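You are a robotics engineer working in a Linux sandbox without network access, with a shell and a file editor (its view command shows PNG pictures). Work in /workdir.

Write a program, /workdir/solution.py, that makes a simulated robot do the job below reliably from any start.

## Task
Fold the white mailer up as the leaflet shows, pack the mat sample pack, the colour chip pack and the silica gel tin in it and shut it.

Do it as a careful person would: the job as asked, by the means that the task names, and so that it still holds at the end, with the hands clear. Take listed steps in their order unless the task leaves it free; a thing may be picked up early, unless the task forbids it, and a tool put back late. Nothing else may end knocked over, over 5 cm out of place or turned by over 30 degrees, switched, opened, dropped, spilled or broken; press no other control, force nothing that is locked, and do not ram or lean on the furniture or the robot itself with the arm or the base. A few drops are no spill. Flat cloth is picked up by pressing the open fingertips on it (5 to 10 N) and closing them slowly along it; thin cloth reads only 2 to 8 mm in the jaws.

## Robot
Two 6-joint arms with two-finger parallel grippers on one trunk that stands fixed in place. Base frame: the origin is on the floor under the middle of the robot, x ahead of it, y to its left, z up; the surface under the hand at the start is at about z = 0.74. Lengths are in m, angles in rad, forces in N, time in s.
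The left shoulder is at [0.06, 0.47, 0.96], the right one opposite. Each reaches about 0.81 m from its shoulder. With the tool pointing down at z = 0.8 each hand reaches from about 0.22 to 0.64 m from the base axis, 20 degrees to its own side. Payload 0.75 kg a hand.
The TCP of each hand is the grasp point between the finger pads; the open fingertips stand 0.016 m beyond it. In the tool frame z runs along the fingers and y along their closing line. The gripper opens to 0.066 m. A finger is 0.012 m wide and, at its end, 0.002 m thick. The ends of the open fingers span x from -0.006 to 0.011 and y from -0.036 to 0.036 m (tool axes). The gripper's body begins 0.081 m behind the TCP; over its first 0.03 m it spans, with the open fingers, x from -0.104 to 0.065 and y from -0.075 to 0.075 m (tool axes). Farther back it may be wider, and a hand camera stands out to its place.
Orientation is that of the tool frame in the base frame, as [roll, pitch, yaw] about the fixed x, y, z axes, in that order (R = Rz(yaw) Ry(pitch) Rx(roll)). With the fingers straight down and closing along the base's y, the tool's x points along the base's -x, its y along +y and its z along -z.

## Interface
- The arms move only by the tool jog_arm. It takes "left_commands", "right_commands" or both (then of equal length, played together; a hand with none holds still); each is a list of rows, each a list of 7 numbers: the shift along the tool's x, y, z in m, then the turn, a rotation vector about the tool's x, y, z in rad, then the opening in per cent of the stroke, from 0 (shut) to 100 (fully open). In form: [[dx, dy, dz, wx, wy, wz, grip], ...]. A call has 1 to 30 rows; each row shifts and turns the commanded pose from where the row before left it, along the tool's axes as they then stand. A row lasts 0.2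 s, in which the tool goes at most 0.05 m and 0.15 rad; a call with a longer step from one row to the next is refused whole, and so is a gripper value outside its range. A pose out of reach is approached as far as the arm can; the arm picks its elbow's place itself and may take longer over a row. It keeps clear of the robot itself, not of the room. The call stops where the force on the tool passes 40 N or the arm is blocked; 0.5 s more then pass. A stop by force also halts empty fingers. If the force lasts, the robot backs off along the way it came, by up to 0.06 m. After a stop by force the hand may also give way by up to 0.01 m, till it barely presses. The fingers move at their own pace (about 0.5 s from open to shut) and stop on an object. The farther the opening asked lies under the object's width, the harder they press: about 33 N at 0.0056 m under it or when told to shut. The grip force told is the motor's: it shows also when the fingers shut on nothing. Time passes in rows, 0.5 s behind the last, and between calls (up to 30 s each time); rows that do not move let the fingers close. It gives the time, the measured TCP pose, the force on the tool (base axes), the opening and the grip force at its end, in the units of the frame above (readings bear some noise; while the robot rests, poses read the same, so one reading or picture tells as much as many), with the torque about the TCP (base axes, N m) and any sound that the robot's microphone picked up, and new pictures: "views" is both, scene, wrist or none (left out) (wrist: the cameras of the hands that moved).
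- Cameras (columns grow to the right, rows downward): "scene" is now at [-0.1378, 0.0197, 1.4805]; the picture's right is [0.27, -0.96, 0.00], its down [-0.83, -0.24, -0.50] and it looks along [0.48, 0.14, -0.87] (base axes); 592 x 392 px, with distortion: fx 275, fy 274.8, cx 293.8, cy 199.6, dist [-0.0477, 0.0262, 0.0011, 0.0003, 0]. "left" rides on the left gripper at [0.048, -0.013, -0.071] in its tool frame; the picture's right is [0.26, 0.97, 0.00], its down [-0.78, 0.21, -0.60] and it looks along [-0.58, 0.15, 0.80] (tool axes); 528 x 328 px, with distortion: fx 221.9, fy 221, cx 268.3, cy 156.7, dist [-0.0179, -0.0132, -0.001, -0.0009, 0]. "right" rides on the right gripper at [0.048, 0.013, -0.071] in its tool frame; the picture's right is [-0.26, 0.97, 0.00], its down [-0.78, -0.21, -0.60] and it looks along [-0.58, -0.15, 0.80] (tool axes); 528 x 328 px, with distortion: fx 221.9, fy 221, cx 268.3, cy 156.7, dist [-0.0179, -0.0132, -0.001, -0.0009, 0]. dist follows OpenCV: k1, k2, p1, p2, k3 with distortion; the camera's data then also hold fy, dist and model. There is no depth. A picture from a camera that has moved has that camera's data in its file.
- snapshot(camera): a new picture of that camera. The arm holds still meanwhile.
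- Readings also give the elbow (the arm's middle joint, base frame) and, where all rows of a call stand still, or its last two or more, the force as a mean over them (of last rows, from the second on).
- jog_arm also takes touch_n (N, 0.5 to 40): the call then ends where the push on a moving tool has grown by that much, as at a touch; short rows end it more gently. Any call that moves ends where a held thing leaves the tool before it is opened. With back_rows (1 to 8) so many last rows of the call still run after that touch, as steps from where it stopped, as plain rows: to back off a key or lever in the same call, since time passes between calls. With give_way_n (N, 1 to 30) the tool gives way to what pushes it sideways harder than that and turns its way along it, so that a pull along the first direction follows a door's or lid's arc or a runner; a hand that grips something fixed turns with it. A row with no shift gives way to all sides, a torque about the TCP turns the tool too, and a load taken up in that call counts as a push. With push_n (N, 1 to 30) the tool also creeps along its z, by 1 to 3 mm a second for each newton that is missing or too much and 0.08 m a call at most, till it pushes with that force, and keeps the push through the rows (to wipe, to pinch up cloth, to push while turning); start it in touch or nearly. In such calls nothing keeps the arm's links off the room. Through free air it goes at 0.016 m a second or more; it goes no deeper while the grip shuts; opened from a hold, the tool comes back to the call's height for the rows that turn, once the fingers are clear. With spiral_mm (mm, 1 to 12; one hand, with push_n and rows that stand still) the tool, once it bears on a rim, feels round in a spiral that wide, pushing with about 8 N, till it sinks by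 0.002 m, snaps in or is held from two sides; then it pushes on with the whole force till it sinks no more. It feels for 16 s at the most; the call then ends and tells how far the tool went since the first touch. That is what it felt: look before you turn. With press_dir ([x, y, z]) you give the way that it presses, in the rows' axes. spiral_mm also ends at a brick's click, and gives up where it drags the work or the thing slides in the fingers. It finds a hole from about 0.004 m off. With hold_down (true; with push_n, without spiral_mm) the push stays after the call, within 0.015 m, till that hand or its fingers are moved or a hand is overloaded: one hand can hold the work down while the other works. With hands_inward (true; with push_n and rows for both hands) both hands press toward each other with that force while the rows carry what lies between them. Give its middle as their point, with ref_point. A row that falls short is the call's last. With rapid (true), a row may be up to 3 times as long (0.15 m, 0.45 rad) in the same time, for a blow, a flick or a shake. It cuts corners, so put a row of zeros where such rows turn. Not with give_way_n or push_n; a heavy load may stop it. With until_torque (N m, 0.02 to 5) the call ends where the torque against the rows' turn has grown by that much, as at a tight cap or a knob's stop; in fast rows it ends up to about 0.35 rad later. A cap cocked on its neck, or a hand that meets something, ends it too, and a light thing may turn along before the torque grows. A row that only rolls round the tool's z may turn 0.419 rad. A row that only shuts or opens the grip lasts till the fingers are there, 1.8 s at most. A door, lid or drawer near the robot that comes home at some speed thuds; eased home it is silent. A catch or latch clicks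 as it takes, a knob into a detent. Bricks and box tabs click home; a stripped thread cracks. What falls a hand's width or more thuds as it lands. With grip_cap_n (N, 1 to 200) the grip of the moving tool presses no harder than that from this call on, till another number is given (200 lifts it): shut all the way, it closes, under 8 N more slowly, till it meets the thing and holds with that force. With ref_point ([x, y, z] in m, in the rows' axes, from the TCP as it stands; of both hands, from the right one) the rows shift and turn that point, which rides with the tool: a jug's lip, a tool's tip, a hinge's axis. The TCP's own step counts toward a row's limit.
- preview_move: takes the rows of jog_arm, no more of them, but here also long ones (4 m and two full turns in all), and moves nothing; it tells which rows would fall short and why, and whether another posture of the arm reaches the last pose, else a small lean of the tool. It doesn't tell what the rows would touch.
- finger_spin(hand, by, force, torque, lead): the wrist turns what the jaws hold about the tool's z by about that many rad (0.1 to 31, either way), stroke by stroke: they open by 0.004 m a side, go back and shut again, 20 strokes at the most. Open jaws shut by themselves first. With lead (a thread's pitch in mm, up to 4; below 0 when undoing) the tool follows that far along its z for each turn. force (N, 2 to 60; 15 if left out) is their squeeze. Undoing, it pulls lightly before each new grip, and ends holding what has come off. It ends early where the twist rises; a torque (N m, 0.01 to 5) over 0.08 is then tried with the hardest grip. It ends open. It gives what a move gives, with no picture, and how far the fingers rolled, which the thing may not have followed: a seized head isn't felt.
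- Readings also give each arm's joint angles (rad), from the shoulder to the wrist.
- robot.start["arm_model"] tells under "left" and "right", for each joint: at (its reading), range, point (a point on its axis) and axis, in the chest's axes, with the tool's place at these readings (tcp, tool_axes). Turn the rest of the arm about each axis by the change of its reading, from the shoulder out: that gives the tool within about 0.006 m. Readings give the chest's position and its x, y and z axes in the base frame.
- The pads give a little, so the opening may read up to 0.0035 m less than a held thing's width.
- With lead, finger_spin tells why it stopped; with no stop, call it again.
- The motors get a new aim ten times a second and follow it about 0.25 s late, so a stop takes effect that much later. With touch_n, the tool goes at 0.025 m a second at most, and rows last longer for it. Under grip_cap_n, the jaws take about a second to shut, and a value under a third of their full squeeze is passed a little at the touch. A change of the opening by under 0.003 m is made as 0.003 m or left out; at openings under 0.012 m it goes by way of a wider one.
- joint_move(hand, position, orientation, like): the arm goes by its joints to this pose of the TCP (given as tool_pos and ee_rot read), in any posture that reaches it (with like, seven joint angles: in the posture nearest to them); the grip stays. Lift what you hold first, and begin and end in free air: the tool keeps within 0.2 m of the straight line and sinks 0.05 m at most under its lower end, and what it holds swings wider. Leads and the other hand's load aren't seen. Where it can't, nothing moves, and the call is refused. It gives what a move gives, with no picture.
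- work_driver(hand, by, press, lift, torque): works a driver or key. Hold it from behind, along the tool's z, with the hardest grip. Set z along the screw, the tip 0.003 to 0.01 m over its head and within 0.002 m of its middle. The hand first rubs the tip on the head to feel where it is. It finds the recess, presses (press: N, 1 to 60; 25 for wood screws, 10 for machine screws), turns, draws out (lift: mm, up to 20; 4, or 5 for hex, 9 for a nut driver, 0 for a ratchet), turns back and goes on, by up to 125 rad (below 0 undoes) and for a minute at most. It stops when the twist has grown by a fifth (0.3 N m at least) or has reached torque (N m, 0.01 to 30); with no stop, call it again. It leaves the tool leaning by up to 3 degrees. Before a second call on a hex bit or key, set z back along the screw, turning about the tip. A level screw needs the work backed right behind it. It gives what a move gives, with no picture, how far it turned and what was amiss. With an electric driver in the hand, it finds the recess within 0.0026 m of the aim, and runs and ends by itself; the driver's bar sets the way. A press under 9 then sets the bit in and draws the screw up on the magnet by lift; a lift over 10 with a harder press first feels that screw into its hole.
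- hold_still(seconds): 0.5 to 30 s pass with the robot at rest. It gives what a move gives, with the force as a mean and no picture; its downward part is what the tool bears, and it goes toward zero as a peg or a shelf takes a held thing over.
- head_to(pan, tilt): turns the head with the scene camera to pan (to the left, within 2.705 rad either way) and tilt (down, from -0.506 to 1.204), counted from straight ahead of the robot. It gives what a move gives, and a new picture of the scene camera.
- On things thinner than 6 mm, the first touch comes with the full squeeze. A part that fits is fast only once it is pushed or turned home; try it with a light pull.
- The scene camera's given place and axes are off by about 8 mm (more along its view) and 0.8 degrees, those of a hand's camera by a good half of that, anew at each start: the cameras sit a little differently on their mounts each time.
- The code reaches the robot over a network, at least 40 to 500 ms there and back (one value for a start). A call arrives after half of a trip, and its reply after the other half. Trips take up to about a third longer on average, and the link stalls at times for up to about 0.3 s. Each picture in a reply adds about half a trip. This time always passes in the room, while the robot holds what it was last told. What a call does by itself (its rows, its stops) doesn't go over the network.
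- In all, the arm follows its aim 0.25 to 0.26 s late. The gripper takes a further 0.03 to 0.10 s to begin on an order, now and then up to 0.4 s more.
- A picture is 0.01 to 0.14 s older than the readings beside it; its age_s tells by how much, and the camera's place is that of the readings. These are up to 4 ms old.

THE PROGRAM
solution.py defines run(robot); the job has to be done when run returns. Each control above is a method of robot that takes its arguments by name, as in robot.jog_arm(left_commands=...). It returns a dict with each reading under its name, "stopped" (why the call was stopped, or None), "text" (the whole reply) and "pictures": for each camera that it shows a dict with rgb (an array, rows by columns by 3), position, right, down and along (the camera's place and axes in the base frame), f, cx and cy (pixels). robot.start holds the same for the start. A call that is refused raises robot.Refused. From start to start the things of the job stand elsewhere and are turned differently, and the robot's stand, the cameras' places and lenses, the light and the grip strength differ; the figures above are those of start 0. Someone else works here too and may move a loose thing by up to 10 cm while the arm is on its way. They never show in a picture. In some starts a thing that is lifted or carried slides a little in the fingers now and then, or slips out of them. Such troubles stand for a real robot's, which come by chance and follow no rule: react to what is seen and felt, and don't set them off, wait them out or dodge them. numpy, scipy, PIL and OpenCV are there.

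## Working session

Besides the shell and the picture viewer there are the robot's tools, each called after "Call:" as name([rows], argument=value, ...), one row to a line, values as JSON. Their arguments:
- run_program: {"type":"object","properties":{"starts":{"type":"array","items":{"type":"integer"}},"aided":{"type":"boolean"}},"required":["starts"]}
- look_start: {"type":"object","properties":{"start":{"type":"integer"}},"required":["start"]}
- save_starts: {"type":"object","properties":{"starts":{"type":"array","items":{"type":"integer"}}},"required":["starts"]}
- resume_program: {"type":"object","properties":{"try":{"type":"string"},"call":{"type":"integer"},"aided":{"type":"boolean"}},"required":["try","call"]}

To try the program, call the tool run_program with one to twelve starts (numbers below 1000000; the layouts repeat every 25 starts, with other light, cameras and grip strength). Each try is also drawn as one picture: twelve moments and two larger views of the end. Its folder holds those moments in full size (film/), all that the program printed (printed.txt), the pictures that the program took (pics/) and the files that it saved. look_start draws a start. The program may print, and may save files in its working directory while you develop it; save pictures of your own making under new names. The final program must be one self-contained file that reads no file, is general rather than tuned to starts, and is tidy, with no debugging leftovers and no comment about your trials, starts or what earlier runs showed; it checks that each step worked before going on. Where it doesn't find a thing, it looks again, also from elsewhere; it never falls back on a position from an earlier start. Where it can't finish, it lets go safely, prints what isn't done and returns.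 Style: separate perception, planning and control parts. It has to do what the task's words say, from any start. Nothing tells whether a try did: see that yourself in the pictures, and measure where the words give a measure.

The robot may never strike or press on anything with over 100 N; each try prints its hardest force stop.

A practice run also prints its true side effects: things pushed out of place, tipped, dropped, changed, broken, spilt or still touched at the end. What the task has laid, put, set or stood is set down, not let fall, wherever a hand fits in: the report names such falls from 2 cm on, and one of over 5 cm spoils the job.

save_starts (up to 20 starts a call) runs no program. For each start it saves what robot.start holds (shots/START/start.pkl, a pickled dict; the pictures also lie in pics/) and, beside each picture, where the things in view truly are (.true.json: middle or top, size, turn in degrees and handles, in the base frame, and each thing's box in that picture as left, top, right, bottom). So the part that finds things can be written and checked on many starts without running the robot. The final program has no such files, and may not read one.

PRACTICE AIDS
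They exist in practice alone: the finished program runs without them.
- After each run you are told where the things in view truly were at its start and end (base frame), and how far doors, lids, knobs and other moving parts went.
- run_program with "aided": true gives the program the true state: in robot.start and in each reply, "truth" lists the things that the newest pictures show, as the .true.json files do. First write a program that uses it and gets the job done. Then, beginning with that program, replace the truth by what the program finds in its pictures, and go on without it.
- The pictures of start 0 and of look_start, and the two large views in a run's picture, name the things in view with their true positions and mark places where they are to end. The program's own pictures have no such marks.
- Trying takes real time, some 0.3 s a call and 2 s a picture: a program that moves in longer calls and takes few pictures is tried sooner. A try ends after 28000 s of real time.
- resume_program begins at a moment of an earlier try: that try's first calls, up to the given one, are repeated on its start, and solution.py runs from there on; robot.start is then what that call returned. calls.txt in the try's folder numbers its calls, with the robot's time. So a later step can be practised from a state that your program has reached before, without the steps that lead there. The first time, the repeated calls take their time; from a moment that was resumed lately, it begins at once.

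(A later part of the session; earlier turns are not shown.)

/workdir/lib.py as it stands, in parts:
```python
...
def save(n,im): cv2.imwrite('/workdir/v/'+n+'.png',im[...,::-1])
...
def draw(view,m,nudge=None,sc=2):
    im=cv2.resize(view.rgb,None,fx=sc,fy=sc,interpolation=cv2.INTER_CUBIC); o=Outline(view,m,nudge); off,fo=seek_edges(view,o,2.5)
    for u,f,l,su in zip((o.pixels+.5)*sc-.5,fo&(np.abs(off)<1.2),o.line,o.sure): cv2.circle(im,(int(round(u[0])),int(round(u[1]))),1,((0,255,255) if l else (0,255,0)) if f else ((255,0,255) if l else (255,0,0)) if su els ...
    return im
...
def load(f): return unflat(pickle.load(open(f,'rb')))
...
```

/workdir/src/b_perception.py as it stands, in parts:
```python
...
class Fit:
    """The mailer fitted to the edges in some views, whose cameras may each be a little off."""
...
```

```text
truly, at the start (base frame, m): white mailer middle [0.364, -0.024, 0.741], turned -20.0 degrees; mat sample pack middle [0.386, -0.34, 0.748], turned -8.0 degrees; white mailer inside top [0.365, -0.021, 0.743], turned -20.0 degrees; colour chip pack middle [0.227, 0.161, 0.748], turned 173.0 degrees; silica gel tin middle [0.252, 0.241, 0.748], turned -155.0 degrees; white mailer right front ear middle [0.447, -0.141, 0.741], turned to -0.0 degrees (shut 90.0, open 0.0); white mailer front wall middle [0.335, -0.102, 0.741], turned to 0.0 degrees (shut 90.0, open 0.0); white mailer left lid wing middle [0.317, 0.168, 0.741], turned to 0.0 degrees (shut 90.0, open 0.0); white mailer lid middle [0.42, 0.13, 0.741], turned to -0.0 degrees (shut 90.0, open 0.0); white mailer tuck flap middle [0.446, 0.203, 0.741], turned to -0.0 degrees (shut 90.0, open 0.0); white mailer back wall middle [0.392, 0.054, 0.741], turned to -0.0 degrees (shut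 90.0, open 0.0); white mailer right outer wall middle [0.485, -0.068, 0.741], turned to -0.0 degrees (shut 90.0, open 0.0); white mailer left back ear middle [0.28, 0.093, 0.741], turned to 0.0 degrees (shut 90.0, open 0.0); white mailer right wall top middle [0.517, -0.08, 0.741], turned to 0.0 degrees (shut 90.0, open 0.0); white mailer right inner wall middle [0.548, -0.091, 0.741], turned to 0.0 degrees (shut 90.0, open 0.0); white mailer right lid wing middle [0.522, 0.093, 0.741], turned to 0.0 degrees (shut 90.0, open 0.0)
truly, at the end (base frame, m): white mailer right wall top middle [0.429, -0.098, 0.803], turned to 90.3 degrees (shut 90.0, open 0.0); white mailer left wall top middle [0.42, 0.092, 0.802], turned to 91.2 degrees (shut 90.0, open 0.0); white mailer left front ear middle [0.39, 0.091, 0.771], turned to 89.4 degrees (shut 90.0, open 0.0); white mailer right outer wall middle [0.43, -0.101, 0.772], turned to 89.5 degrees (shut 90.0, open 0.0); white mailer left outer wall middle [0.419, 0.096, 0.772], turned to 89.5 degrees (shut 90.0, open 0.0); white mailer right inner wall middle [0.429, -0.094, 0.773], turned to 89.1 degrees (shut 90.0, open 0.0); white mailer left inner wall middle [0.42, 0.089, 0.772], turned to 88.1 degrees (shut 90.0, open 0.0); white mailer left lid wing middle [0.421, 0.085, 0.778], turned to 89.0 degrees (shut 90.0, open 0.0)
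truly, parts that move: white mailer right front ear turns from 90 (shut) to 0 (open) degrees: -0 at the start, -29.2 to 139 on the way, 89.4 at the end; white mailer front wall turns from 90 (shut) to 0 (open) degrees: 0 at the start, 0 to 147.3 on the way, 89.3 at the end; white mailer left lid wing turns from 90 (shut) to 0 (open) degrees: 0 at the start, 0 to 98.8 on the way, 89 at the end; white mailer lid turns from 90 (shut) to 0 (open) degrees: -0 at the start, -62.3 to 91.5 on the way, 91.5 at the end; white mailer tuck flap turns from 90 (shut) to 0 (open) degrees: -0 at the start, -0 to 122.3 on the way, 88.1 at the end; white mailer back wall turns from 90 (shut) to 0 (open) degrees: -0 at the start, -0.3 to 148.1 on the way, 91.1 at the end; white mailer right outer wall turns from 90 (shut) to 0 (open) degrees: -0 at the start, -0.1 to 90.4 on the way, 89.5 at the end; white mailer left back ear turns from 90 (shut) to 0 (open) degrees: 0 at the start, -27.8 to 142.1 on the way, 89.5 at the end
Could not find the colour chip pack: the colour chip pack is not to be seen.

start 63: the program ran to its end; ended at 2056 s after 1184 calls; force stops 0; side effects: none; picture: runs/117_start63/film.png
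truly, at the start (base frame, m): white mailer middle [0.304, 0.121, 0.741], turned -56.0 degrees; mat sample pack middle [0.415, -0.188, 0.748], turned 44.0 degrees; white mailer inside top [0.307, 0.123, 0.743], turned -56.0 degrees; colour chip pack middle [0.279, 0.522, 0.748], turned 142.0 degrees; silica gel tin middle [0.474, 0.408, 0.748], turned -151.0 degrees; white mailer front wall middle [0.236, 0.075, 0.741], turned to -0.0 degrees (shut 90.0, open 0.0); white mailer right front ear middle [0.303, -0.022, 0.741], turned to -0.0 degrees (shut 90.0, open 0.0); white mailer right outer wall middle [0.377, 0.014, 0.741], turned to -0.0 degrees (shut 90.0, open 0.0); white mailer right wall top middle [0.396, -0.014, 0.741], turned to 0.0 degrees (shut 90.0, open 0.0); white mailer back wall middle [0.373, 0.168, 0.741], turned to -0.0 degrees (shut 90.0, open 0.0); white mailer right back ear middle [0.438, 0.069, 0.741], turned to 0.0 degrees (shut 90.0, open 0.0); white mailer right inner wall middle [0.414, -0.041, 0.741], turned to 0.0 degrees (shut 90.0, open 0.0); white mailer left outer wall middle [0.232, 0.228, 0.741], turned to -0.0 degrees (shut 90.0, open 0.0); white mailer left back ear middle [0.305, 0.265, 0.741], turned to 0.0 degrees (shut 90.0, open 0.0); white mailer left wall top middle [0.213, 0.256, 0.741], turned to 0.0 degrees (shut 90.0, open 0.0); white mailer left lid wing middle [0.379, 0.304, 0.741], turned to 0.0 degrees (shut 90.0, open 0.0)
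truly, at the end (base frame, m): white mailer right wall top middle [0.403, -0.103, 0.803], turned to 81.2 degrees (shut 90.0, open 0.0); white mailer left wall top middle [0.407, 0.087, 0.803], turned to 81.3 degrees (shut 90.0, open 0.0); white mailer left front ear middle [0.377, 0.087, 0.771], turned to 89.5 degrees (shut 90.0, open 0.0); white mailer right inner wall middle [0.403, -0.1, 0.774], turned to 98.1 degrees (shut 90.0, open 0.0); white mailer left outer wall middle [0.407, 0.09, 0.772], turned to 89.6 degrees (shut 90.0, open 0.0); white mailer left inner wall middle [0.407, 0.083, 0.774], turned to 98.0 degrees (shut 90.0, open 0.0); white mailer left lid wing middle [0.408, 0.079, 0.778], turned to 89.0 degrees (shut 90.0, open 0.0)
truly, parts that move: white mailer front wall turns from 90 (shut) to 0 (open) degrees: -0 at the start, -0 to 144 on the way, 89.2 at the end; white mailer right front ear turns from 90 (shut) to 0 (open) degrees: -0 at the start, -21.2 to 135.2 on the way, 89.5 at the end; white mailer right outer wall turns from 90 (shut) to 0 (open) degrees: -0 at the start, -0.1 to 90.4 on the way, 89.6 at the end; white mailer right wall top turns from 90 (shut) to 0 (open) degrees: 0 at the start, -0.1 to 98.4 on the way, 81.2 at the end; white mailer back wall turns from 90 (shut) to 0 (open) degrees: -0 at the start, -0.4 to 149.1 on the way, 91.2 at the end; white mailer right back ear turns from 90 (shut) to 0 (open) degrees: 0 at the start, -31.9 to 140.6 on the way, 89.5 at the end; white mailer right inner wall turns from 90 (shut) to 0 (open) degrees: 0 at the start, 0 to 106.9 on the way, 98.1 at the end; white mailer left outer wall turns from 90 (shut) to 0 (open) degrees: -0 at the start, -0.2 to 90.4 on the way, 89.6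 at the end
Could not pack the colour chip pack: the colour chip pack is not where it was.

start 65: the program ran to its end; ended at 2392 s after 1111 calls; force stops 1, the hardest at 40 N; side effects: none; picture: runs/117_start65/film.png
truly, at the start (base frame, m): white mailer middle [0.388, 0.041, 0.741], turned -66.0 degrees; mat sample pack middle [0.534, -0.23, 0.748], turned -137.0 degrees; white mailer inside top [0.392, 0.043, 0.743], turned -66.0 degrees; colour chip pack middle [0.456, 0.432, 0.748], turned 26.0 degrees; silica gel tin middle [0.631, 0.436, 0.748], turned 129.0 degrees; white mailer left inner wall middle [0.308, 0.221, 0.741], turned to 0.0 degrees (shut 90.0, open 0.0); white mailer left wall top middle [0.322, 0.19, 0.741], turned to 0.0 degrees (shut 90.0, open 0.0); white mailer left back ear middle [0.415, 0.183, 0.741], turned to 0.0 degrees (shut 90.0, open 0.0); white mailer left lid wing middle [0.494, 0.209, 0.741], turned to 0.0 degrees (shut 90.0, open 0.0); white mailer left outer wall middle [0.336, 0.159, 0.741], turned to -0.0 degrees (shut 90.0, open 0.0); white mailer front wall middle [0.313, 0.008, 0.741], turned to -0.0 degrees (shut 90.0, open 0.0); white mailer right front ear middle [0.362, -0.1, 0.741], turned to -0.0 degrees (shut 90.0, open 0.0); white mailer left front ear middle [0.266, 0.116, 0.741], turned to -0.0 degrees (shut 90.0, open 0.0); white mailer right outer wall middle [0.441, -0.076, 0.741], turned to -0.0 degrees (shut 90.0, open 0.0); white mailer right wall top middle [0.455, -0.107, 0.741], turned to 0.0 degrees (shut 90.0, open 0.0); white mailer back wall middle [0.464, 0.075, 0.741], turned to -0.0 degrees (shut 90.0, open 0.0)
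truly, at the end (base frame, m): white mailer right wall top middle [0.414, -0.106, 0.802], turned to 92.1 degrees (shut 90.0, open 0.0); white mailer right outer wall middle [0.414, -0.109, 0.772], turned to 89.6 degrees (shut 90.0, open 0.0); white mailer right inner wall middle [0.414, -0.102, 0.772], turned to 87.3 degrees (shut 90.0, open 0.0); white mailer left wall top middle [0.422, 0.084, 0.803], turned to 84.7 degrees (shut 90.0, open 0.0); white mailer left front ear middle [0.393, 0.086, 0.771], turned to 89.5 degrees (shut 90.0, open 0.0); white mailer left outer wall middle [0.423, 0.088, 0.772], turned to 89.6 degrees (shut 90.0, open 0.0); white mailer left inner wall middle [0.422, 0.08, 0.773], turned to 94.6 degrees (shut 90.0, open 0.0); white mailer left lid wing middle [0.423, 0.076, 0.778], turned to 89.0 degrees (shut 90.0, open 0.0)
truly, parts that move: white mailer left inner wall turns from 90 (shut) to 0 (open) degrees: 0 at the start, -0.1 to 109.9 on the way, 94.6 at the end; white mailer left wall top turns from 90 (shut) to 0 (open) degrees: 0 at the start, 0 to 95.1 on the way, 84.7 at the end; white mailer left back ear turns from 90 (shut) to 0 (open) degrees: 0 at the start, -31.6 to 136.6 on the way, 89.5 at the end; white mailer left lid wing turns from 90 (shut) to 0 (open) degrees: 0 at the start, -0.4 to 97.1 on the way, 89 at the end; white mailer left outer wall turns from 90 (shut) to 0 (open) degrees: -0 at the start, -0.2 to 90.6 on the way, 89.6 at the end; white mailer front wall turns from 90 (shut) to 0 (open) degrees: -0 at the start, -0 to 145.5 on the way, 89.3 at the end; white mailer right front ear turns from 90 (shut) to 0 (open) degrees: -0 at the start, -25.5 to 139.1 on the way, 89.5 at the end; white mailer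 left front ear turns from 90 (shut) to 0 (open) degrees: -0 at the start, -25.5 to 132.9 on the way, 89.5 at the end
Could not raise the front wall: a move ended early: stopped in row 1 (left hand): the force on the tool passed its limit at 40 N (the readings are from after the stop); the commanded pose is now the measured one.

start 67: the program ran to its end; ended at 2545 s after 1404 calls; force stops 0; side effects: none; picture: runs/117_start67/film.png
truly, at the start (base frame, m): white mailer middle [0.343, 0.16, 0.741], turned -74.0 degrees; mat sample pack middle [0.351, -0.203, 0.748], turned -24.0 degrees; white mailer inside top [0.347, 0.161, 0.743], turned -74.0 degrees; colour chip pack middle [0.501, 0.464, 0.748], turned -104.0 degrees; silica gel tin middle [0.612, 0.362, 0.748], turned -10.0 degrees; white mailer right front ear middle [0.297, 0.024, 0.741], turned to -0.0 degrees (shut 90.0, open 0.0); white mailer left back ear middle [0.39, 0.296, 0.741], turned to 0.0 degrees (shut 90.0, open 0.0); white mailer left wall top middle [0.299, 0.317, 0.741], turned to 0.0 degrees (shut 90.0, open 0.0); white mailer left inner wall middle [0.29, 0.349, 0.741], turned to 0.0 degrees (shut 90.0, open 0.0); white mailer left outer wall middle [0.308, 0.284, 0.741], turned to -0.0 degrees (shut 90.0, open 0.0); white mailer right outer wall middle [0.378, 0.036, 0.741], turned to -0.0 degrees (shut 90.0, open 0.0); white mailer right wall top middle [0.388, 0.003, 0.741], turned to 0.0 degrees (shut 90.0, open 0.0); white mailer right inner wall middle [0.397, -0.029, 0.741], turned to 0.0 degrees (shut 90.0, open 0.0); white mailer left lid wing middle [0.472, 0.31, 0.741], turned to 0.0 degrees (shut 90.0, open 0.0); white mailer front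 wall middle [0.264, 0.137, 0.741], turned to -0.0 degrees (shut 90.0, open 0.0); white mailer left front ear middle [0.233, 0.251, 0.741], turned to -0.0 degrees (shut 90.0, open 0.0)
truly, at the end (base frame, m): white mailer middle [0.421, -0.008, 0.741], turned -88.0 degrees; mat sample pack middle [0.422, -0.008, 0.751], turned -88.0 degrees; white mailer inside top [0.425, -0.007, 0.743], turned -88.0 degrees; colour chip pack middle [0.423, -0.009, 0.767], turned 92.0 degrees; silica gel tin middle [0.423, -0.012, 0.783], turned -87.0 degrees; white mailer tuck flap middle [0.392, -0.009, 0.903], turned to -0.0 degrees (shut 90.0, open 0.0); white mailer right lid wing middle [0.425, -0.096, 0.829], turned to 87.3 degrees (shut 90.0, open 0.0); white mailer left lid wing middle [0.42, 0.08, 0.829], turned to 87.2 degrees (shut 90.0, open 0.0); white mailer lid middle [0.44, -0.007, 0.842], turned to 37.3 degrees (shut 90.0, open 0.0); white mailer right wall top middle [0.424, -0.103, 0.802], turned to 93.5 degrees (shut 90.0, open 0.0); white mailer left wall top middle [0.418, 0.088, 0.803], turned to 87.6 degrees (shut 90.0, open 0.0); white mailer front wall middle [0.368, -0.009, 0.772], turned to 89.5 degrees (shut 90.0, open 0.0); white mailer right inner wall middle [0.424, -0.099, 0.772], turned to 85.8 degrees (shut 90.0, open 0.0); white mailer right outer wall middle [0.424, -0.106, 0.772], turned to 89.6 degrees (shut 90.0, open 0.0); white mailer left inner wall middle [0.418, 0.084, 0.773], turned to 91.7 degrees (shut 90.0, open 0.0); white mailer left outer wall middle [0.418, 0.091, 0.772], turned to 89.5 degrees (shut 90.0, open 0.0)
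truly, parts that move: white mailer right front ear turns from 90 (shut) to 0 (open) degrees: -0 at the start, -25 to 138.2 on the way, 89.5 at the end; white mailer left back ear turns from 90 (shut) to 0 (open) degrees: 0 at the start, -27.8 to 137.3 on the way, 89.4 at the end; white mailer left wall top turns from 90 (shut) to 0 (open) degrees: 0 at the start, -0.8 to 94.1 on the way, 87.6 at the end; white mailer left inner wall turns from 90 (shut) to 0 (open) degrees: 0 at the start, 0 to 110.6 on the way, 91.7 at the end; white mailer left outer wall turns from 90 (shut) to 0 (open) degrees: -0 at the start, -0.2 to 90.7 on the way, 89.5 at the end; white mailer right outer wall turns from 90 (shut) to 0 (open) degrees: -0 at the start, -0.2 to 90.4 on the way, 89.6 at the end; white mailer right wall top turns from 90 (shut) to 0 (open) degrees: 0 at the start, 0 to 98.6 on the way, 93.5 at the end; white mailer right inner wall turns from 90 (shut) to 0 (open) degrees: 0 at the start, 0 to 107.8 on the way, 85.8 at the end
Could not set aside the mat sample pack: a move ended early: stopped in row 5 (right hand): the held thing left the tool; the commanded pose is now the measured one.
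Could not pack the silica gel tin: the silica gel tin is not where it was.
Could not turn the wings in: the mailer cannot be made out.
Could not find the mailer again: the mailer cannot be made out.

start 70: the program ran to its end; ended at 2161 s after 1203 calls; force stops 0; side effects: none; picture: runs/117_start70/film.png
truly, at the start (base frame, m): white mailer middle [0.287, -0.006, 0.741], turned -82.0 degrees; mat sample pack middle [0.475, -0.277, 0.748], turned 54.0 degrees; white mailer inside top [0.291, -0.005, 0.743], turned -82.0 degrees; colour chip pack middle [0.326, 0.32, 0.748], turned 149.0 degrees; silica gel tin middle [0.436, 0.221, 0.748], turned 26.0 degrees; white mailer right outer wall middle [0.304, -0.134, 0.741], turned to -0.0 degrees (shut 90.0, open 0.0); white mailer right back ear middle [0.383, -0.112, 0.741], turned to 0.0 degrees (shut 90.0, open 0.0); white mailer right wall top middle [0.309, -0.167, 0.741], turned to 0.0 degrees (shut 90.0, open 0.0); white mailer right inner wall middle [0.313, -0.2, 0.741], turned to 0.0 degrees (shut 90.0, open 0.0); white mailer left lid wing middle [0.435, 0.124, 0.741], turned to 0.0 degrees (shut 90.0, open 0.0); white mailer right front ear middle [0.222, -0.134, 0.741], turned to -0.0 degrees (shut 90.0, open 0.0); white mailer back wall middle [0.369, 0.005, 0.741], turned to -0.0 degrees (shut 90.0, open 0.0); white mailer right lid wing middle [0.465, -0.092, 0.741], turned to 0.0 degrees (shut 90.0, open 0.0); white mailer left back ear middle [0.352, 0.122, 0.741], turned to 0.0 degrees (shut 90.0, open 0.0); white mailer front wall middle [0.205, -0.017, 0.741], turned to -0.0 degrees (shut 90.0, open 0.0); white mailer lid middle [0.45, 0.016, 0.741], turned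 to -0.0 degrees (shut 90.0, open 0.0)
truly, at the end (base frame, m): white mailer right wall top middle [0.419, -0.107, 0.803], turned to 86.9 degrees (shut 90.0, open 0.0); white mailer left wall top middle [0.419, 0.083, 0.803], turned to 87.9 degrees (shut 90.0, open 0.0); white mailer right inner wall middle [0.419, -0.103, 0.773], turned to 92.4 degrees (shut 90.0, open 0.0); white mailer left front ear middle [0.389, 0.083, 0.771], turned to 89.4 degrees (shut 90.0, open 0.0); white mailer left outer wall middle [0.419, 0.087, 0.772], turned to 89.5 degrees (shut 90.0, open 0.0); white mailer left lid wing middle [0.42, 0.076, 0.778], turned to 88.9 degrees (shut 90.0, open 0.0)
truly, parts that move: white mailer right outer wall turns from 90 (shut) to 0 (open) degrees: -0 at the start, -0.2 to 90.4 on the way, 89.5 at the end; white mailer right back ear turns from 90 (shut) to 0 (open) degrees: 0 at the start, -28 to 143.2 on the way, 89.5 at the end; white mailer right wall top turns from 90 (shut) to 0 (open) degrees: 0 at the start, 0 to 98.4 on the way, 86.9 at the end; white mailer right inner wall turns from 90 (shut) to 0 (open) degrees: 0 at the start, 0 to 106.8 on the way, 92.4 at the end; white mailer left lid wing turns from 90 (shut) to 0 (open) degrees: 0 at the start, 0 to 95.5 on the way, 88.9 at the end; white mailer right front ear turns from 90 (shut) to 0 (open) degrees: -0 at the start, -20.9 to 135.5 on the way, 89.4 at the end; white mailer back wall turns from 90 (shut) to 0 (open) degrees: -0 at the start, -0.3 to 148.2 on the way, 91.2 at the end; white mailer right lid wing turns from 90 (shut) to 0 (open) degrees: 0 at the start, 0 to 98 on the way, 89 at the end
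Could not raise the back wall: the right hand does not reach all the way.

start 72: the program ran to its end; ended at 2445 s after 1266 calls; force stops 1, the hardest at 40 N; side effects: none; picture: runs/117_start72/film.png
truly, at the start (base frame, m): white mailer middle [0.365, -0.135, 0.741], turned -84.0 degrees; mat sample pack middle [0.478, -0.423, 0.748], turned -179.0 degrees; white mailer inside top [0.369, -0.135, 0.743], turned -84.0 degrees; colour chip pack middle [0.449, 0.233, 0.748], turned -52.0 degrees; silica gel tin middle [0.603, 0.112, 0.748], turned -112.0 degrees; white mailer left inner wall middle [0.344, 0.06, 0.741], turned to 0.0 degrees (shut 90.0, open 0.0); white mailer left wall top middle [0.348, 0.027, 0.741], turned to 0.0 degrees (shut 90.0, open 0.0); white mailer left outer wall middle [0.352, -0.007, 0.741], turned to -0.0 degrees (shut 90.0, open 0.0); white mailer left back ear middle [0.434, -0.009, 0.741], turned to 0.0 degrees (shut 90.0, open 0.0); white mailer left front ear middle [0.272, -0.027, 0.741], turned to -0.0 degrees (shut 90.0, open 0.0); white mailer right outer wall middle [0.379, -0.263, 0.741], turned to -0.0 degrees (shut 90.0, open 0.0); white mailer right wall top middle [0.383, -0.297, 0.741], turned to 0.0 degrees (shut 90.0, open 0.0); white mailer right front ear middle [0.297, -0.261, 0.741], turned to -0.0 degrees (shut 90.0, open 0.0); white mailer right back ear middle [0.459, -0.244, 0.741], turned to 0.0 degrees (shut 90.0, open 0.0); white mailer left lid wing middle [0.517, -0.009, 0.741], turned to 0.0 degrees (shut 90.0, open 0.0); white mailer right inner wall middle [0.387, -0.33, 0.741], turned to 0.0 degrees (shut 90.0, open 0.0)
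truly, at the end (base frame, m): white mailer right wall top middle [0.447, -0.096, 0.803], turned to 81.4 degrees (shut 90.0, open 0.0); white mailer left wall top middle [0.432, 0.094, 0.803], turned to 85.7 degrees (shut 90.0, open 0.0); white mailer left front ear middle [0.403, 0.092, 0.771], turned to 89.4 degrees (shut 90.0, open 0.0); white mailer right inner wall middle [0.447, -0.092, 0.774], turned to 97.9 degrees (shut 90.0, open 0.0); white mailer left outer wall middle [0.432, 0.097, 0.772], turned to 89.6 degrees (shut 90.0, open 0.0); white mailer left lid wing middle [0.434, 0.086, 0.778], turned to 89.0 degrees (shut 90.0, open 0.0)
truly, parts that move: white mailer left inner wall turns from 90 (shut) to 0 (open) degrees: 0 at the start, 0 to 109.9 on the way, 93.7 at the end; white mailer left wall top turns from 90 (shut) to 0 (open) degrees: 0 at the start, -0.5 to 97.7 on the way, 85.7 at the end; white mailer left outer wall turns from 90 (shut) to 0 (open) degrees: -0 at the start, -0.2 to 90.4 on the way, 89.6 at the end; white mailer left back ear turns from 90 (shut) to 0 (open) degrees: 0 at the start, -24 to 133.5 on the way, 89.5 at the end; white mailer left front ear turns from 90 (shut) to 0 (open) degrees: -0 at the start, -29.7 to 131.1 on the way, 89.4 at the end; white mailer right outer wall turns from 90 (shut) to 0 (open) degrees: -0 at the start, -0.1 to 90.4 on the way, 89.6 at the end; white mailer right wall top turns from 90 (shut) to 0 (open) degrees: 0 at the start, -0.3 to 98.4 on the way, 81.4 at the end; white mailer right front ear turns from 90 (shut) to 0 (open) degrees: -0 at the start, -29.7 to 133.8 on the way, 89.5 at the end
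Could not raise the front wall: a move ended early: stopped in row 1 (left hand): the force on the tool passed its limit at 40 N (the readings are from after the stop); the commanded pose is now the measured one.
```

```bash
cd /workdir; sh s2.sh 12
```

```text
## 117_start51 slide 50,63,76,89,280; start L 128,154; shut lid 1070,1126
final [429,-11,-86,t0] B=91 F=89 lid=91 tuck=88 w+=89 w-=89 tops 92 85 [-1  3 11  0] [ 0  4 27  0] [-2  3 43  0]
## 117_start53 slide 53,66,79,92; raise front 263,300,340
final [418,7,-86,t0] B=91 F=89 lid=91 tuck=88 w+=89 w-=89 tops 92 80 [ 1 -1 11  0] [ 3  2 27  0] [ 1  2 43  0]
## 117_start57 set aside mat 52,61,78
 56 the mat sample pack cannot be gripped where it lies set_aside:1940 pick_up:1876 [354,41,-92,t0] 
final [430,2,-90,t0] B=91 F=89 lid=92 tuck=88 w+=89 w-=89 tops 93 85 [-3  2 11  0] [-2  5 27  0] [-3  5 43  0]
## 117_start58 
final [418,-11,-90,t0] B=91 F=89 lid=91 tuck=88 w+=89 w-=89 tops 90 86 [ 3  1 11  0] [ 0  0 27  0] [ 1  0 43  0]
## 117_start59 shut lid 1064,1115
 1100  in row 1 (right hand): the held thing left the tool; _lid:2358 creep:2621 creep:1044 persist:1058 [429,-4,-87,t0] B=91 F=90 lid=44 tuck=124 w+=88 w-=88
final [431,-6,-87,t0] B=91 F=89 lid=91 tuck=88 w+=89 w-=89 tops 90 88 [ 3  5 11  0] [ 5  6 27  0] [ 5  7 43  0]
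## 117_start61 slide 68,81,202,262
 1090 the mailer cannot be made out swing_lid:2283 survey:1781 [415,-17,-90,t0] B=91 F=89 w+=6
 1128 the mailer cannot be made out survey:1781 [415,-17,-90,t0] B=91 F=89 w+=6
stop before find the mailer again 1136
## 117_start62 find chips 18,46,76; set aside chips 66,99; slide 118,131,254,315; raise front 333,370,410
 40 the colour chip pack is not to be seen seek_pack:1833 [364,-24,-20,t0] 
final [424,-3,-87,t0] B=91 F=89 lid=92 tuck=88 w+=89 w-=89 tops 90 91 [ 3 -4 11  0] [ 3 -3 27  0] [ 0 -1 43  0]
## 117_start63 slide 35,74,209,272; start front 149,179; pack chips 950,973
 MOVED 955 colour [279. 522. 748. 142. 0.] -> [272. 461. 748. 138. 0.]
 956 the colour chip pack is not where it was put_in:1959 pick_up:1884 look_at_pack:1819 [412,-2,-90,t0] B=89 F=89 lid=-36 w+=6
final [405,-8,-91,t0] B=91 F=89 lid=91 tuck=88 w+=89 w-=89 tops 81 81 [ 3 -2 11  0] [ 2 -1 27  0] [ 1 -2 43  0]
## 117_start65 raise front 204,256,291
 221  in row 1 (left hand): 40 N _front:2157 overbend:2124 creep:2621 creep:1044 persist:1056 [422,3,-88,t2] B=40 F=28 i+=17 i-=15 w+=7
final [418,-11,-93,t0] B=91 F=89 lid=92 tuck=88 w+=89 w-=89 tops 92 85 [ 1  2 11  0] [ 0  4 27  0] [-3  4 43  0]
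## 117_start67 set aside mat 18,38; slide 54,93,256,276,337; start L 113,141,168; turn R ears in 594,676,722,769; pack tin 1187,1232
 MOVED 28 mat sa [ 351. -203. 748. -24. 0.] -> [ 364. -225. 748. -20. 0.]
 28  in row 5 (right hand): the held thing left the tool; _aside:1941 carry:1908 [343,160,-74,t0] 
 MOVED 1192 silica [612. 362. 748. -10. 0.] -> [663. 359. 748. -14. 0.]
 MOVED 1193 silica [663. 359. 748. -14. 0.] -> [673. 359. 748. -14. 0.]
 1193 the silica gel tin is not where it was put_in:1959 pick_up:1884 look_at_pack:1819 [422,-6,-89,t0] B=89 F=89 lid=-34 w+=6
 MOVED 1194 silica [673. 359. 748. -14. 0.] -> [707. 356. 748. -14. 0.]
 1358 the mailer cannot be made out turn_wings_in:2316 survey:1781 [421,-8,-88,t0] B=91 F=90 lid=37 w+=87 w-=87
 1396 the mailer cannot be made out survey:1781 [421,-8,-88,t0] B=91 F=90 lid=37 w+=87 w-=87
stop before find the mailer again 1404
## 117_start70 slide 68,190,210,269,382; raise back 363,403,446
 369 the right hand does not reach all the way raise_back:2169 reach:2116 travel:1634 [433,-1,-84,t0] B=38 F=86 FE+=-9 FE-=-9 i+=17 i-=16 w+=7
final [419,-12,-90,t0] B=91 F=89 lid=91 tuck=88 w+=89 w-=89 tops 87 88 [ 1  7 11  0] [ 3  7 27  0] [ 4  7 43  0]
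## 117_start72 set aside tin 34,51; raise front 235,272,331,389; turn R ears in 598,680
 354  in row 1 (left hand): 40 N _front:2157 overbend:2124 creep:2621 creep:1044 persist:1056 [428,6,-86,t0] B=41 F=144 FE+=-19 FE-=-19 i+=16 i-=16 w+=7
final [440,-1,-86,t0] B=91 F=89 lid=91 tuck=88 w+=89 w-=89 tops 81 86 [ 0 11 11  0] [ 3 11 27  0] [ 1 10 43  0]
```

```bash
cd /workdir; for s in 61 67; do grep -h " [0-9]*s: " runs/117_start$s/log.txt | tail -9 | cut -c1-200; ls runs/117_start$s/survey1[0-9][0-9][0-9].pkl | tail -7 | xargs -n1 basename | tr '\n' ' '; done; cat > t.py <<'E'
from lib import *
rows=[]
for fn in sys.argv[1:]:
    d=load(fn); b=d['got']; print({k:round(v) for k,v in b.folds.items() if k in('lid','tuck','wing+','wing-')},b.x,b.y)
    f=Fit(d['views'],b,[],widths=(3,2.5)); print(f.agreeing,f.expected)
    rows.append(np.hstack([draw(v,f.mailer)[40:560,250:800] for v in f.views[:4:1]][:3]))
save('a',np.vstack(rows))
E
python t.py $(ls runs/117_start61/survey1[0-9][0-9][0-9].pkl | tail -1) $(ls runs/117_start67/survey1[0-9][0-9][0-9].pkl | tail -1)
```

```text
726 lock left side wall 57s:  [412,-15,-90,t0] B=88 BE+=81 F=88 FE+=80 i+=16 w+=7 | d(2,-0,-0)  487/1069
792 bend lid back 77s:  [412,-17,-90,t0] B=88 BE+=81 F=88 FE+=80 i+=16 lid=-36 w+=6 | d(1,1,-0)  438/1077 501/1085
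833 raise right side wall 76s:  [412,-17,-90,t0] B=88 BE+=84 F=88 FE+=85 i+=18 lid=-36 o+=50 w+=6 | d(0,2,-0)  378/1131 399/1092 406/1107
892 lock right side wall 71s:  [415,-13,-90,t0] B=89 F=89 lid=-34 w+=6 | d(1,0,0)  373/1012 372/994 366/1002
975 pack mat sample pack 15s: true[416 -17 751  90   0]
999 pack colour chip pack 15s: true[420 -19 767 -90   0]
1019 pack silica gel tin 18s: true[417 -20 783 -89   0]
1042 set lid upright 81s:  [415,-17,-90,t0] B=91 F=89 w+=6 | d(1,4,0)  301/976 326/966 311/969
1098 find mailer again 32s:  [415,-17,-90,t0] B=91 F=89 w+=6 | d(1,4,0)  285/987 312/959 320/972
survey1068.pkl survey1079.pkl survey1090.pkl survey1106.pkl survey1117.pkl survey1128.pkl 1136 pack mat sample pack 17s: true[424  -6 751 -89   0]
1159 pack colour chip pack 19s: true[425  -8 767  91   0]
1187 pack silica gel tin 6s: true[707 356 748 -14   0]
1197 find mailer again 25s:  [422,-6,-89,t0] B=89 F=89 lid=-34 w+=6 | d(-5,5,0)  364/955 360/906 365/919
1227 find silica gel tin 4s: true[707 356 748 -14   0] d(-8,12,1)
1232 pack silica gel tin 14s: true[425 -11 783 -89   0]
1256 set lid upright 67s:  [422,-9,-89,t0] B=90 F=89 w+=6 | d(-5,5,0)  359/926 352/893 336/888
1307 turn wings in 86s:  [421,-8,-88,t0] B=91 F=90 lid=37 w+=87 w-=87 | d(-4,4,-1)  326/990 336/1017 354/1079
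1366 find mailer again 43s:  [421,-8,-88,t0] B=91 F=90 lid=37 w+=87 w-=87 | d(-4,4,-1)  250/1016 328/1021 310/1011
survey1307.pkl survey1336.pkl survey1347.pkl survey1358.pkl survey1374.pkl survey1385.pkl survey1396.pkl {'lid': 0, 'tuck': 0, 'wing+': 8, 'wing-': 0} 0.41672387196644106 -0.016826036773776528
320 966
{'lid': 35, 'tuck': -1, 'wing+': 82, 'wing-': 87} 0.41482877710907123 -0.004931673132461203
279 1010
```

View /workdir/v/a.png

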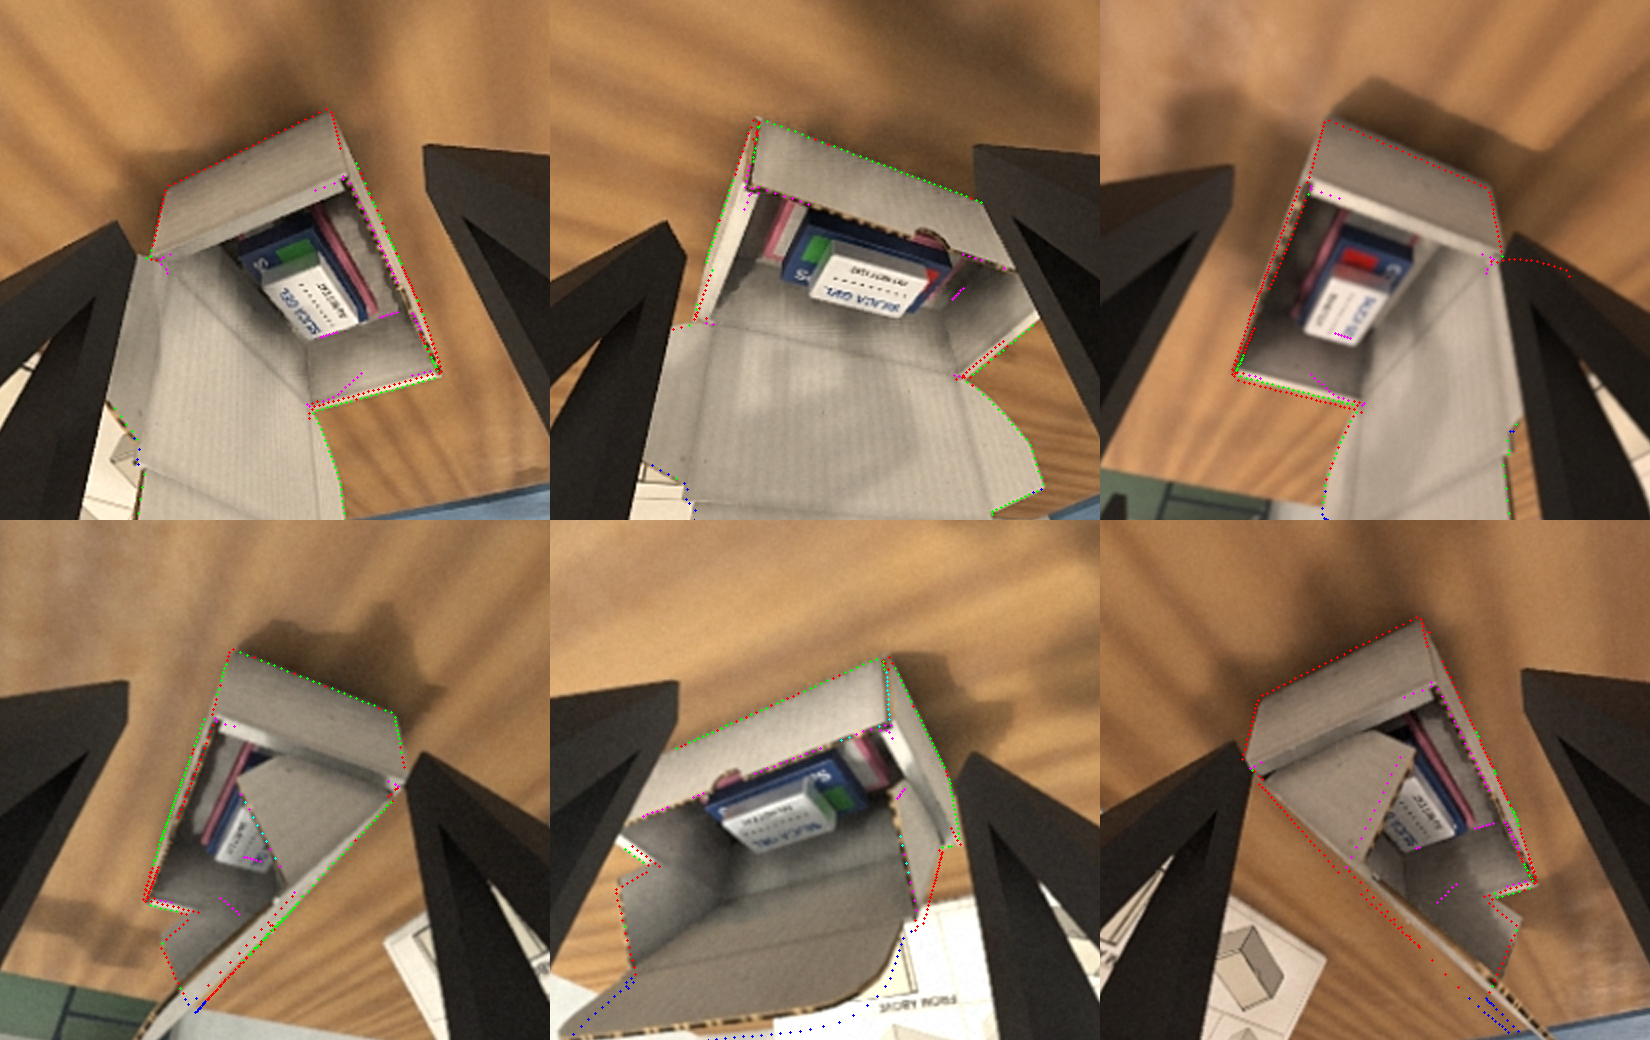

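```bash
cd /workdir; sed -n '1,/^def find_mailer/p' src/b_perception.py | head -120; cat > t.py <<'E'
from lib import *
rows=[]
for fn,i in (('runs/117_start61/survey1128.pkl',2),('runs/117_start67/survey1396.pkl',2),('runs/117_start67/survey1396.pkl',1)):
    v=load(fn)['views'][i]; print(v.white)
    p=cv2.applyColorMap(np.clip((v.pale+.25)/1.5*255,0,255).astype(np.uint8),cv2.COLORMAP_TURBO)[...,::-1]
    m=np.dstack([v.wood,v.card,v.hidden]).astype(np.uint8)*255
    rows.append(np.hstack([v.rgb,p,m])[20:290])
save('a',np.vstack(rows))
E
python t.py
```

```text
# ======================================================================================
# Perception
# ======================================================================================

class View:
    """A picture, its lens, and the best known pose of its camera."""

    def __init__(self, picture, place=None, axes=None, doubt=(8 * MM, 0.014), usual_white=None):
        self.picture, self.doubt = picture, doubt
        self.place, self.axes = given_pose(picture) if place is None else (place, axes)
        self.rgb = np.asarray(picture['rgb'])[..., :3]
        colours = gaussian_filter(self.rgb.astype(np.float32), (0.7, 0.7, 0))
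        low, high = np.percentile(colours[..., 2], [93, 98])
        white = np.median(colours[(colours[..., 2] >= low) & (colours[..., 2] <= high)], 0)
        usual, leeway = (np.full(3, 190.0), 0.2) if usual_white is None else (usual_white, 0.1)
        if white[2] < 110 or np.ptp(white / usual) > leeway * white[2] / usual[2]:      # nothing white is in view
            white = usual
        self.white, self.colours = white, (colours / white).astype(np.float32)
        red, green, blue = np.moveaxis(self.colours, 2, 0)
        self.pale = blue - 0.5 * np.maximum(red - blue, 0)
        self.card = ((blue > 0.76 * red) & (red > 0.76 * blue) & (blue > 0.36)).astype(np.float32)
        self.wood = ((blue < 0.72 * red) & (green > blue) & (red > 0.17)).astype(np.float32)
        dark = (blue < 1.4 * red + 0.04) & (self.colours.max(2) < np.where(blue > 0.72 * red, 0.36, 0.17))
        self.hidden = cv2.dilate(cv2.morphologyEx(dark.astype(np.float32), cv2.MORPH_OPEN, np.ones((6, 6))),
                                 np.ones((9, 9)))

    def pose(self, nudge=None):
        if nudge is None:
            return self.place, self.axes
        return self.place + nudge[:3], turn(nudge[3:]) @ self.axes

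    def nudged(self, nudge):
        view = copy.copy(self)
        view.place, view.axes = self.pose(nudge)
        return view

    def project(self, points, nudge=None):
        """Pixels of points; those behind the camera land far outside the picture."""
        place, axes = self.pose(nudge)
        seen = (np.asarray(points) - place) @ axes
        depth = np.maximum(seen[..., 2], 1e-4)
        x, y = seen[..., 0] / depth, seen[..., 1] / depth
        lens = self.picture
        k1, k2, p1, p2 = lens.get('dist', (0, 0, 0, 0))[:4]
        r2 = np.minimum(x * x + y * y, 2.5)
        gain = 1 + k1 * r2 + k2 * r2 * r2
        return np.stack([lens['f'] * (x * gain + 2 * p1 * x * y + p2 * (r2 + 2 * x * x)) + lens['cx'],
                         lens.get('fy', lens['f']) * (y * gain + p1 * (r2 + 2 * y * y) + 2 * p2 * x * y)
                         + lens['cy']], -1)

    def inside(self, pixels, margin=3):
        size = np.array(self.rgb.shape[1::-1])
        return np.all((pixels >= margin) & (pixels <= size - 1 - margin), -1)

    @staticmethod
    def sample(image, pixels):
        return map_coordinates(image, [pixels[..., 1], pixels[..., 0]], order=1)


def given_pose(picture):
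    left, _, right = np.linalg.svd(np.column_stack([picture['right'], picture['down'], picture['along']]))
    return np.array(picture['position'], float), left @ right


# ---------------------------------------------------------------- finding things roughly

def table_grid(step, height, near=None, reach=0.0):
    """Points of a level grid over the table, or round a place on it; rows run along x, columns along y."""
    low, high = ((-0.1, -0.7), (0.95, 0.7)) if near is None else (near[:2] - reach, near[:2] + reach)
    x, y = np.meshgrid(*[np.arange(a, b, step) for a, b in zip(low, high)], indexing='ij')
    return np.stack([x, y, np.full(x.shape, height)], -1)


def best_match(grid, allowed, inside, outside, shapes, rim):
    """Slide shapes over a grid, and find where one best covers the first evidence and is ringed by the second.

    Each shape is a set of convex polygons. Gives the score, the grid's point and the shape's number.
    """
    step, best = grid[1, 0, 0] - grid[0, 0, 0], (-np.inf, None, 0)
    half = int((max(np.abs(polygon[:, :2]).max() for polygons in shapes for polygon in polygons) + rim) / step) + 2
    size = [fft.next_fast_len(max(count, half + 1) + half, True) for count in inside.shape]
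    spectra = fft.rfft2(np.array([inside, outside], np.float32), size)
    for number, polygons in enumerate(shapes):
        shape = np.zeros((2 * half + 1,) * 2, np.uint8)
        for polygon in polygons:
            cv2.fillConvexPoly(shape, np.round((half - polygon[:, 1::-1] / step) * 8).astype(np.int32), 1, shift=3)
        ring = cv2.dilate(shape, np.ones((2 * round(rim / step) + 1,) * 2, np.uint8)) - shape
        masks = np.array([shape / shape.sum(), ring / ring.sum()], np.float32)
        score = fft.irfft2(np.sum(spectra * fft.rfft2(masks, size), 0), size)[half:, half:]
        score = score[:grid.shape[0], :grid.shape[1]] * allowed
        spot = np.unravel_index(score.argmax(), score.shape)
        best = max(best, (score[spot], grid[spot], number), key=lambda option: option[0])
    return best


def find_mailer(view, mailer, reach=None, swing=12):
[190. 190. 190.]
[190. 190. 190.]
[254.2 254.1 246.5]
```

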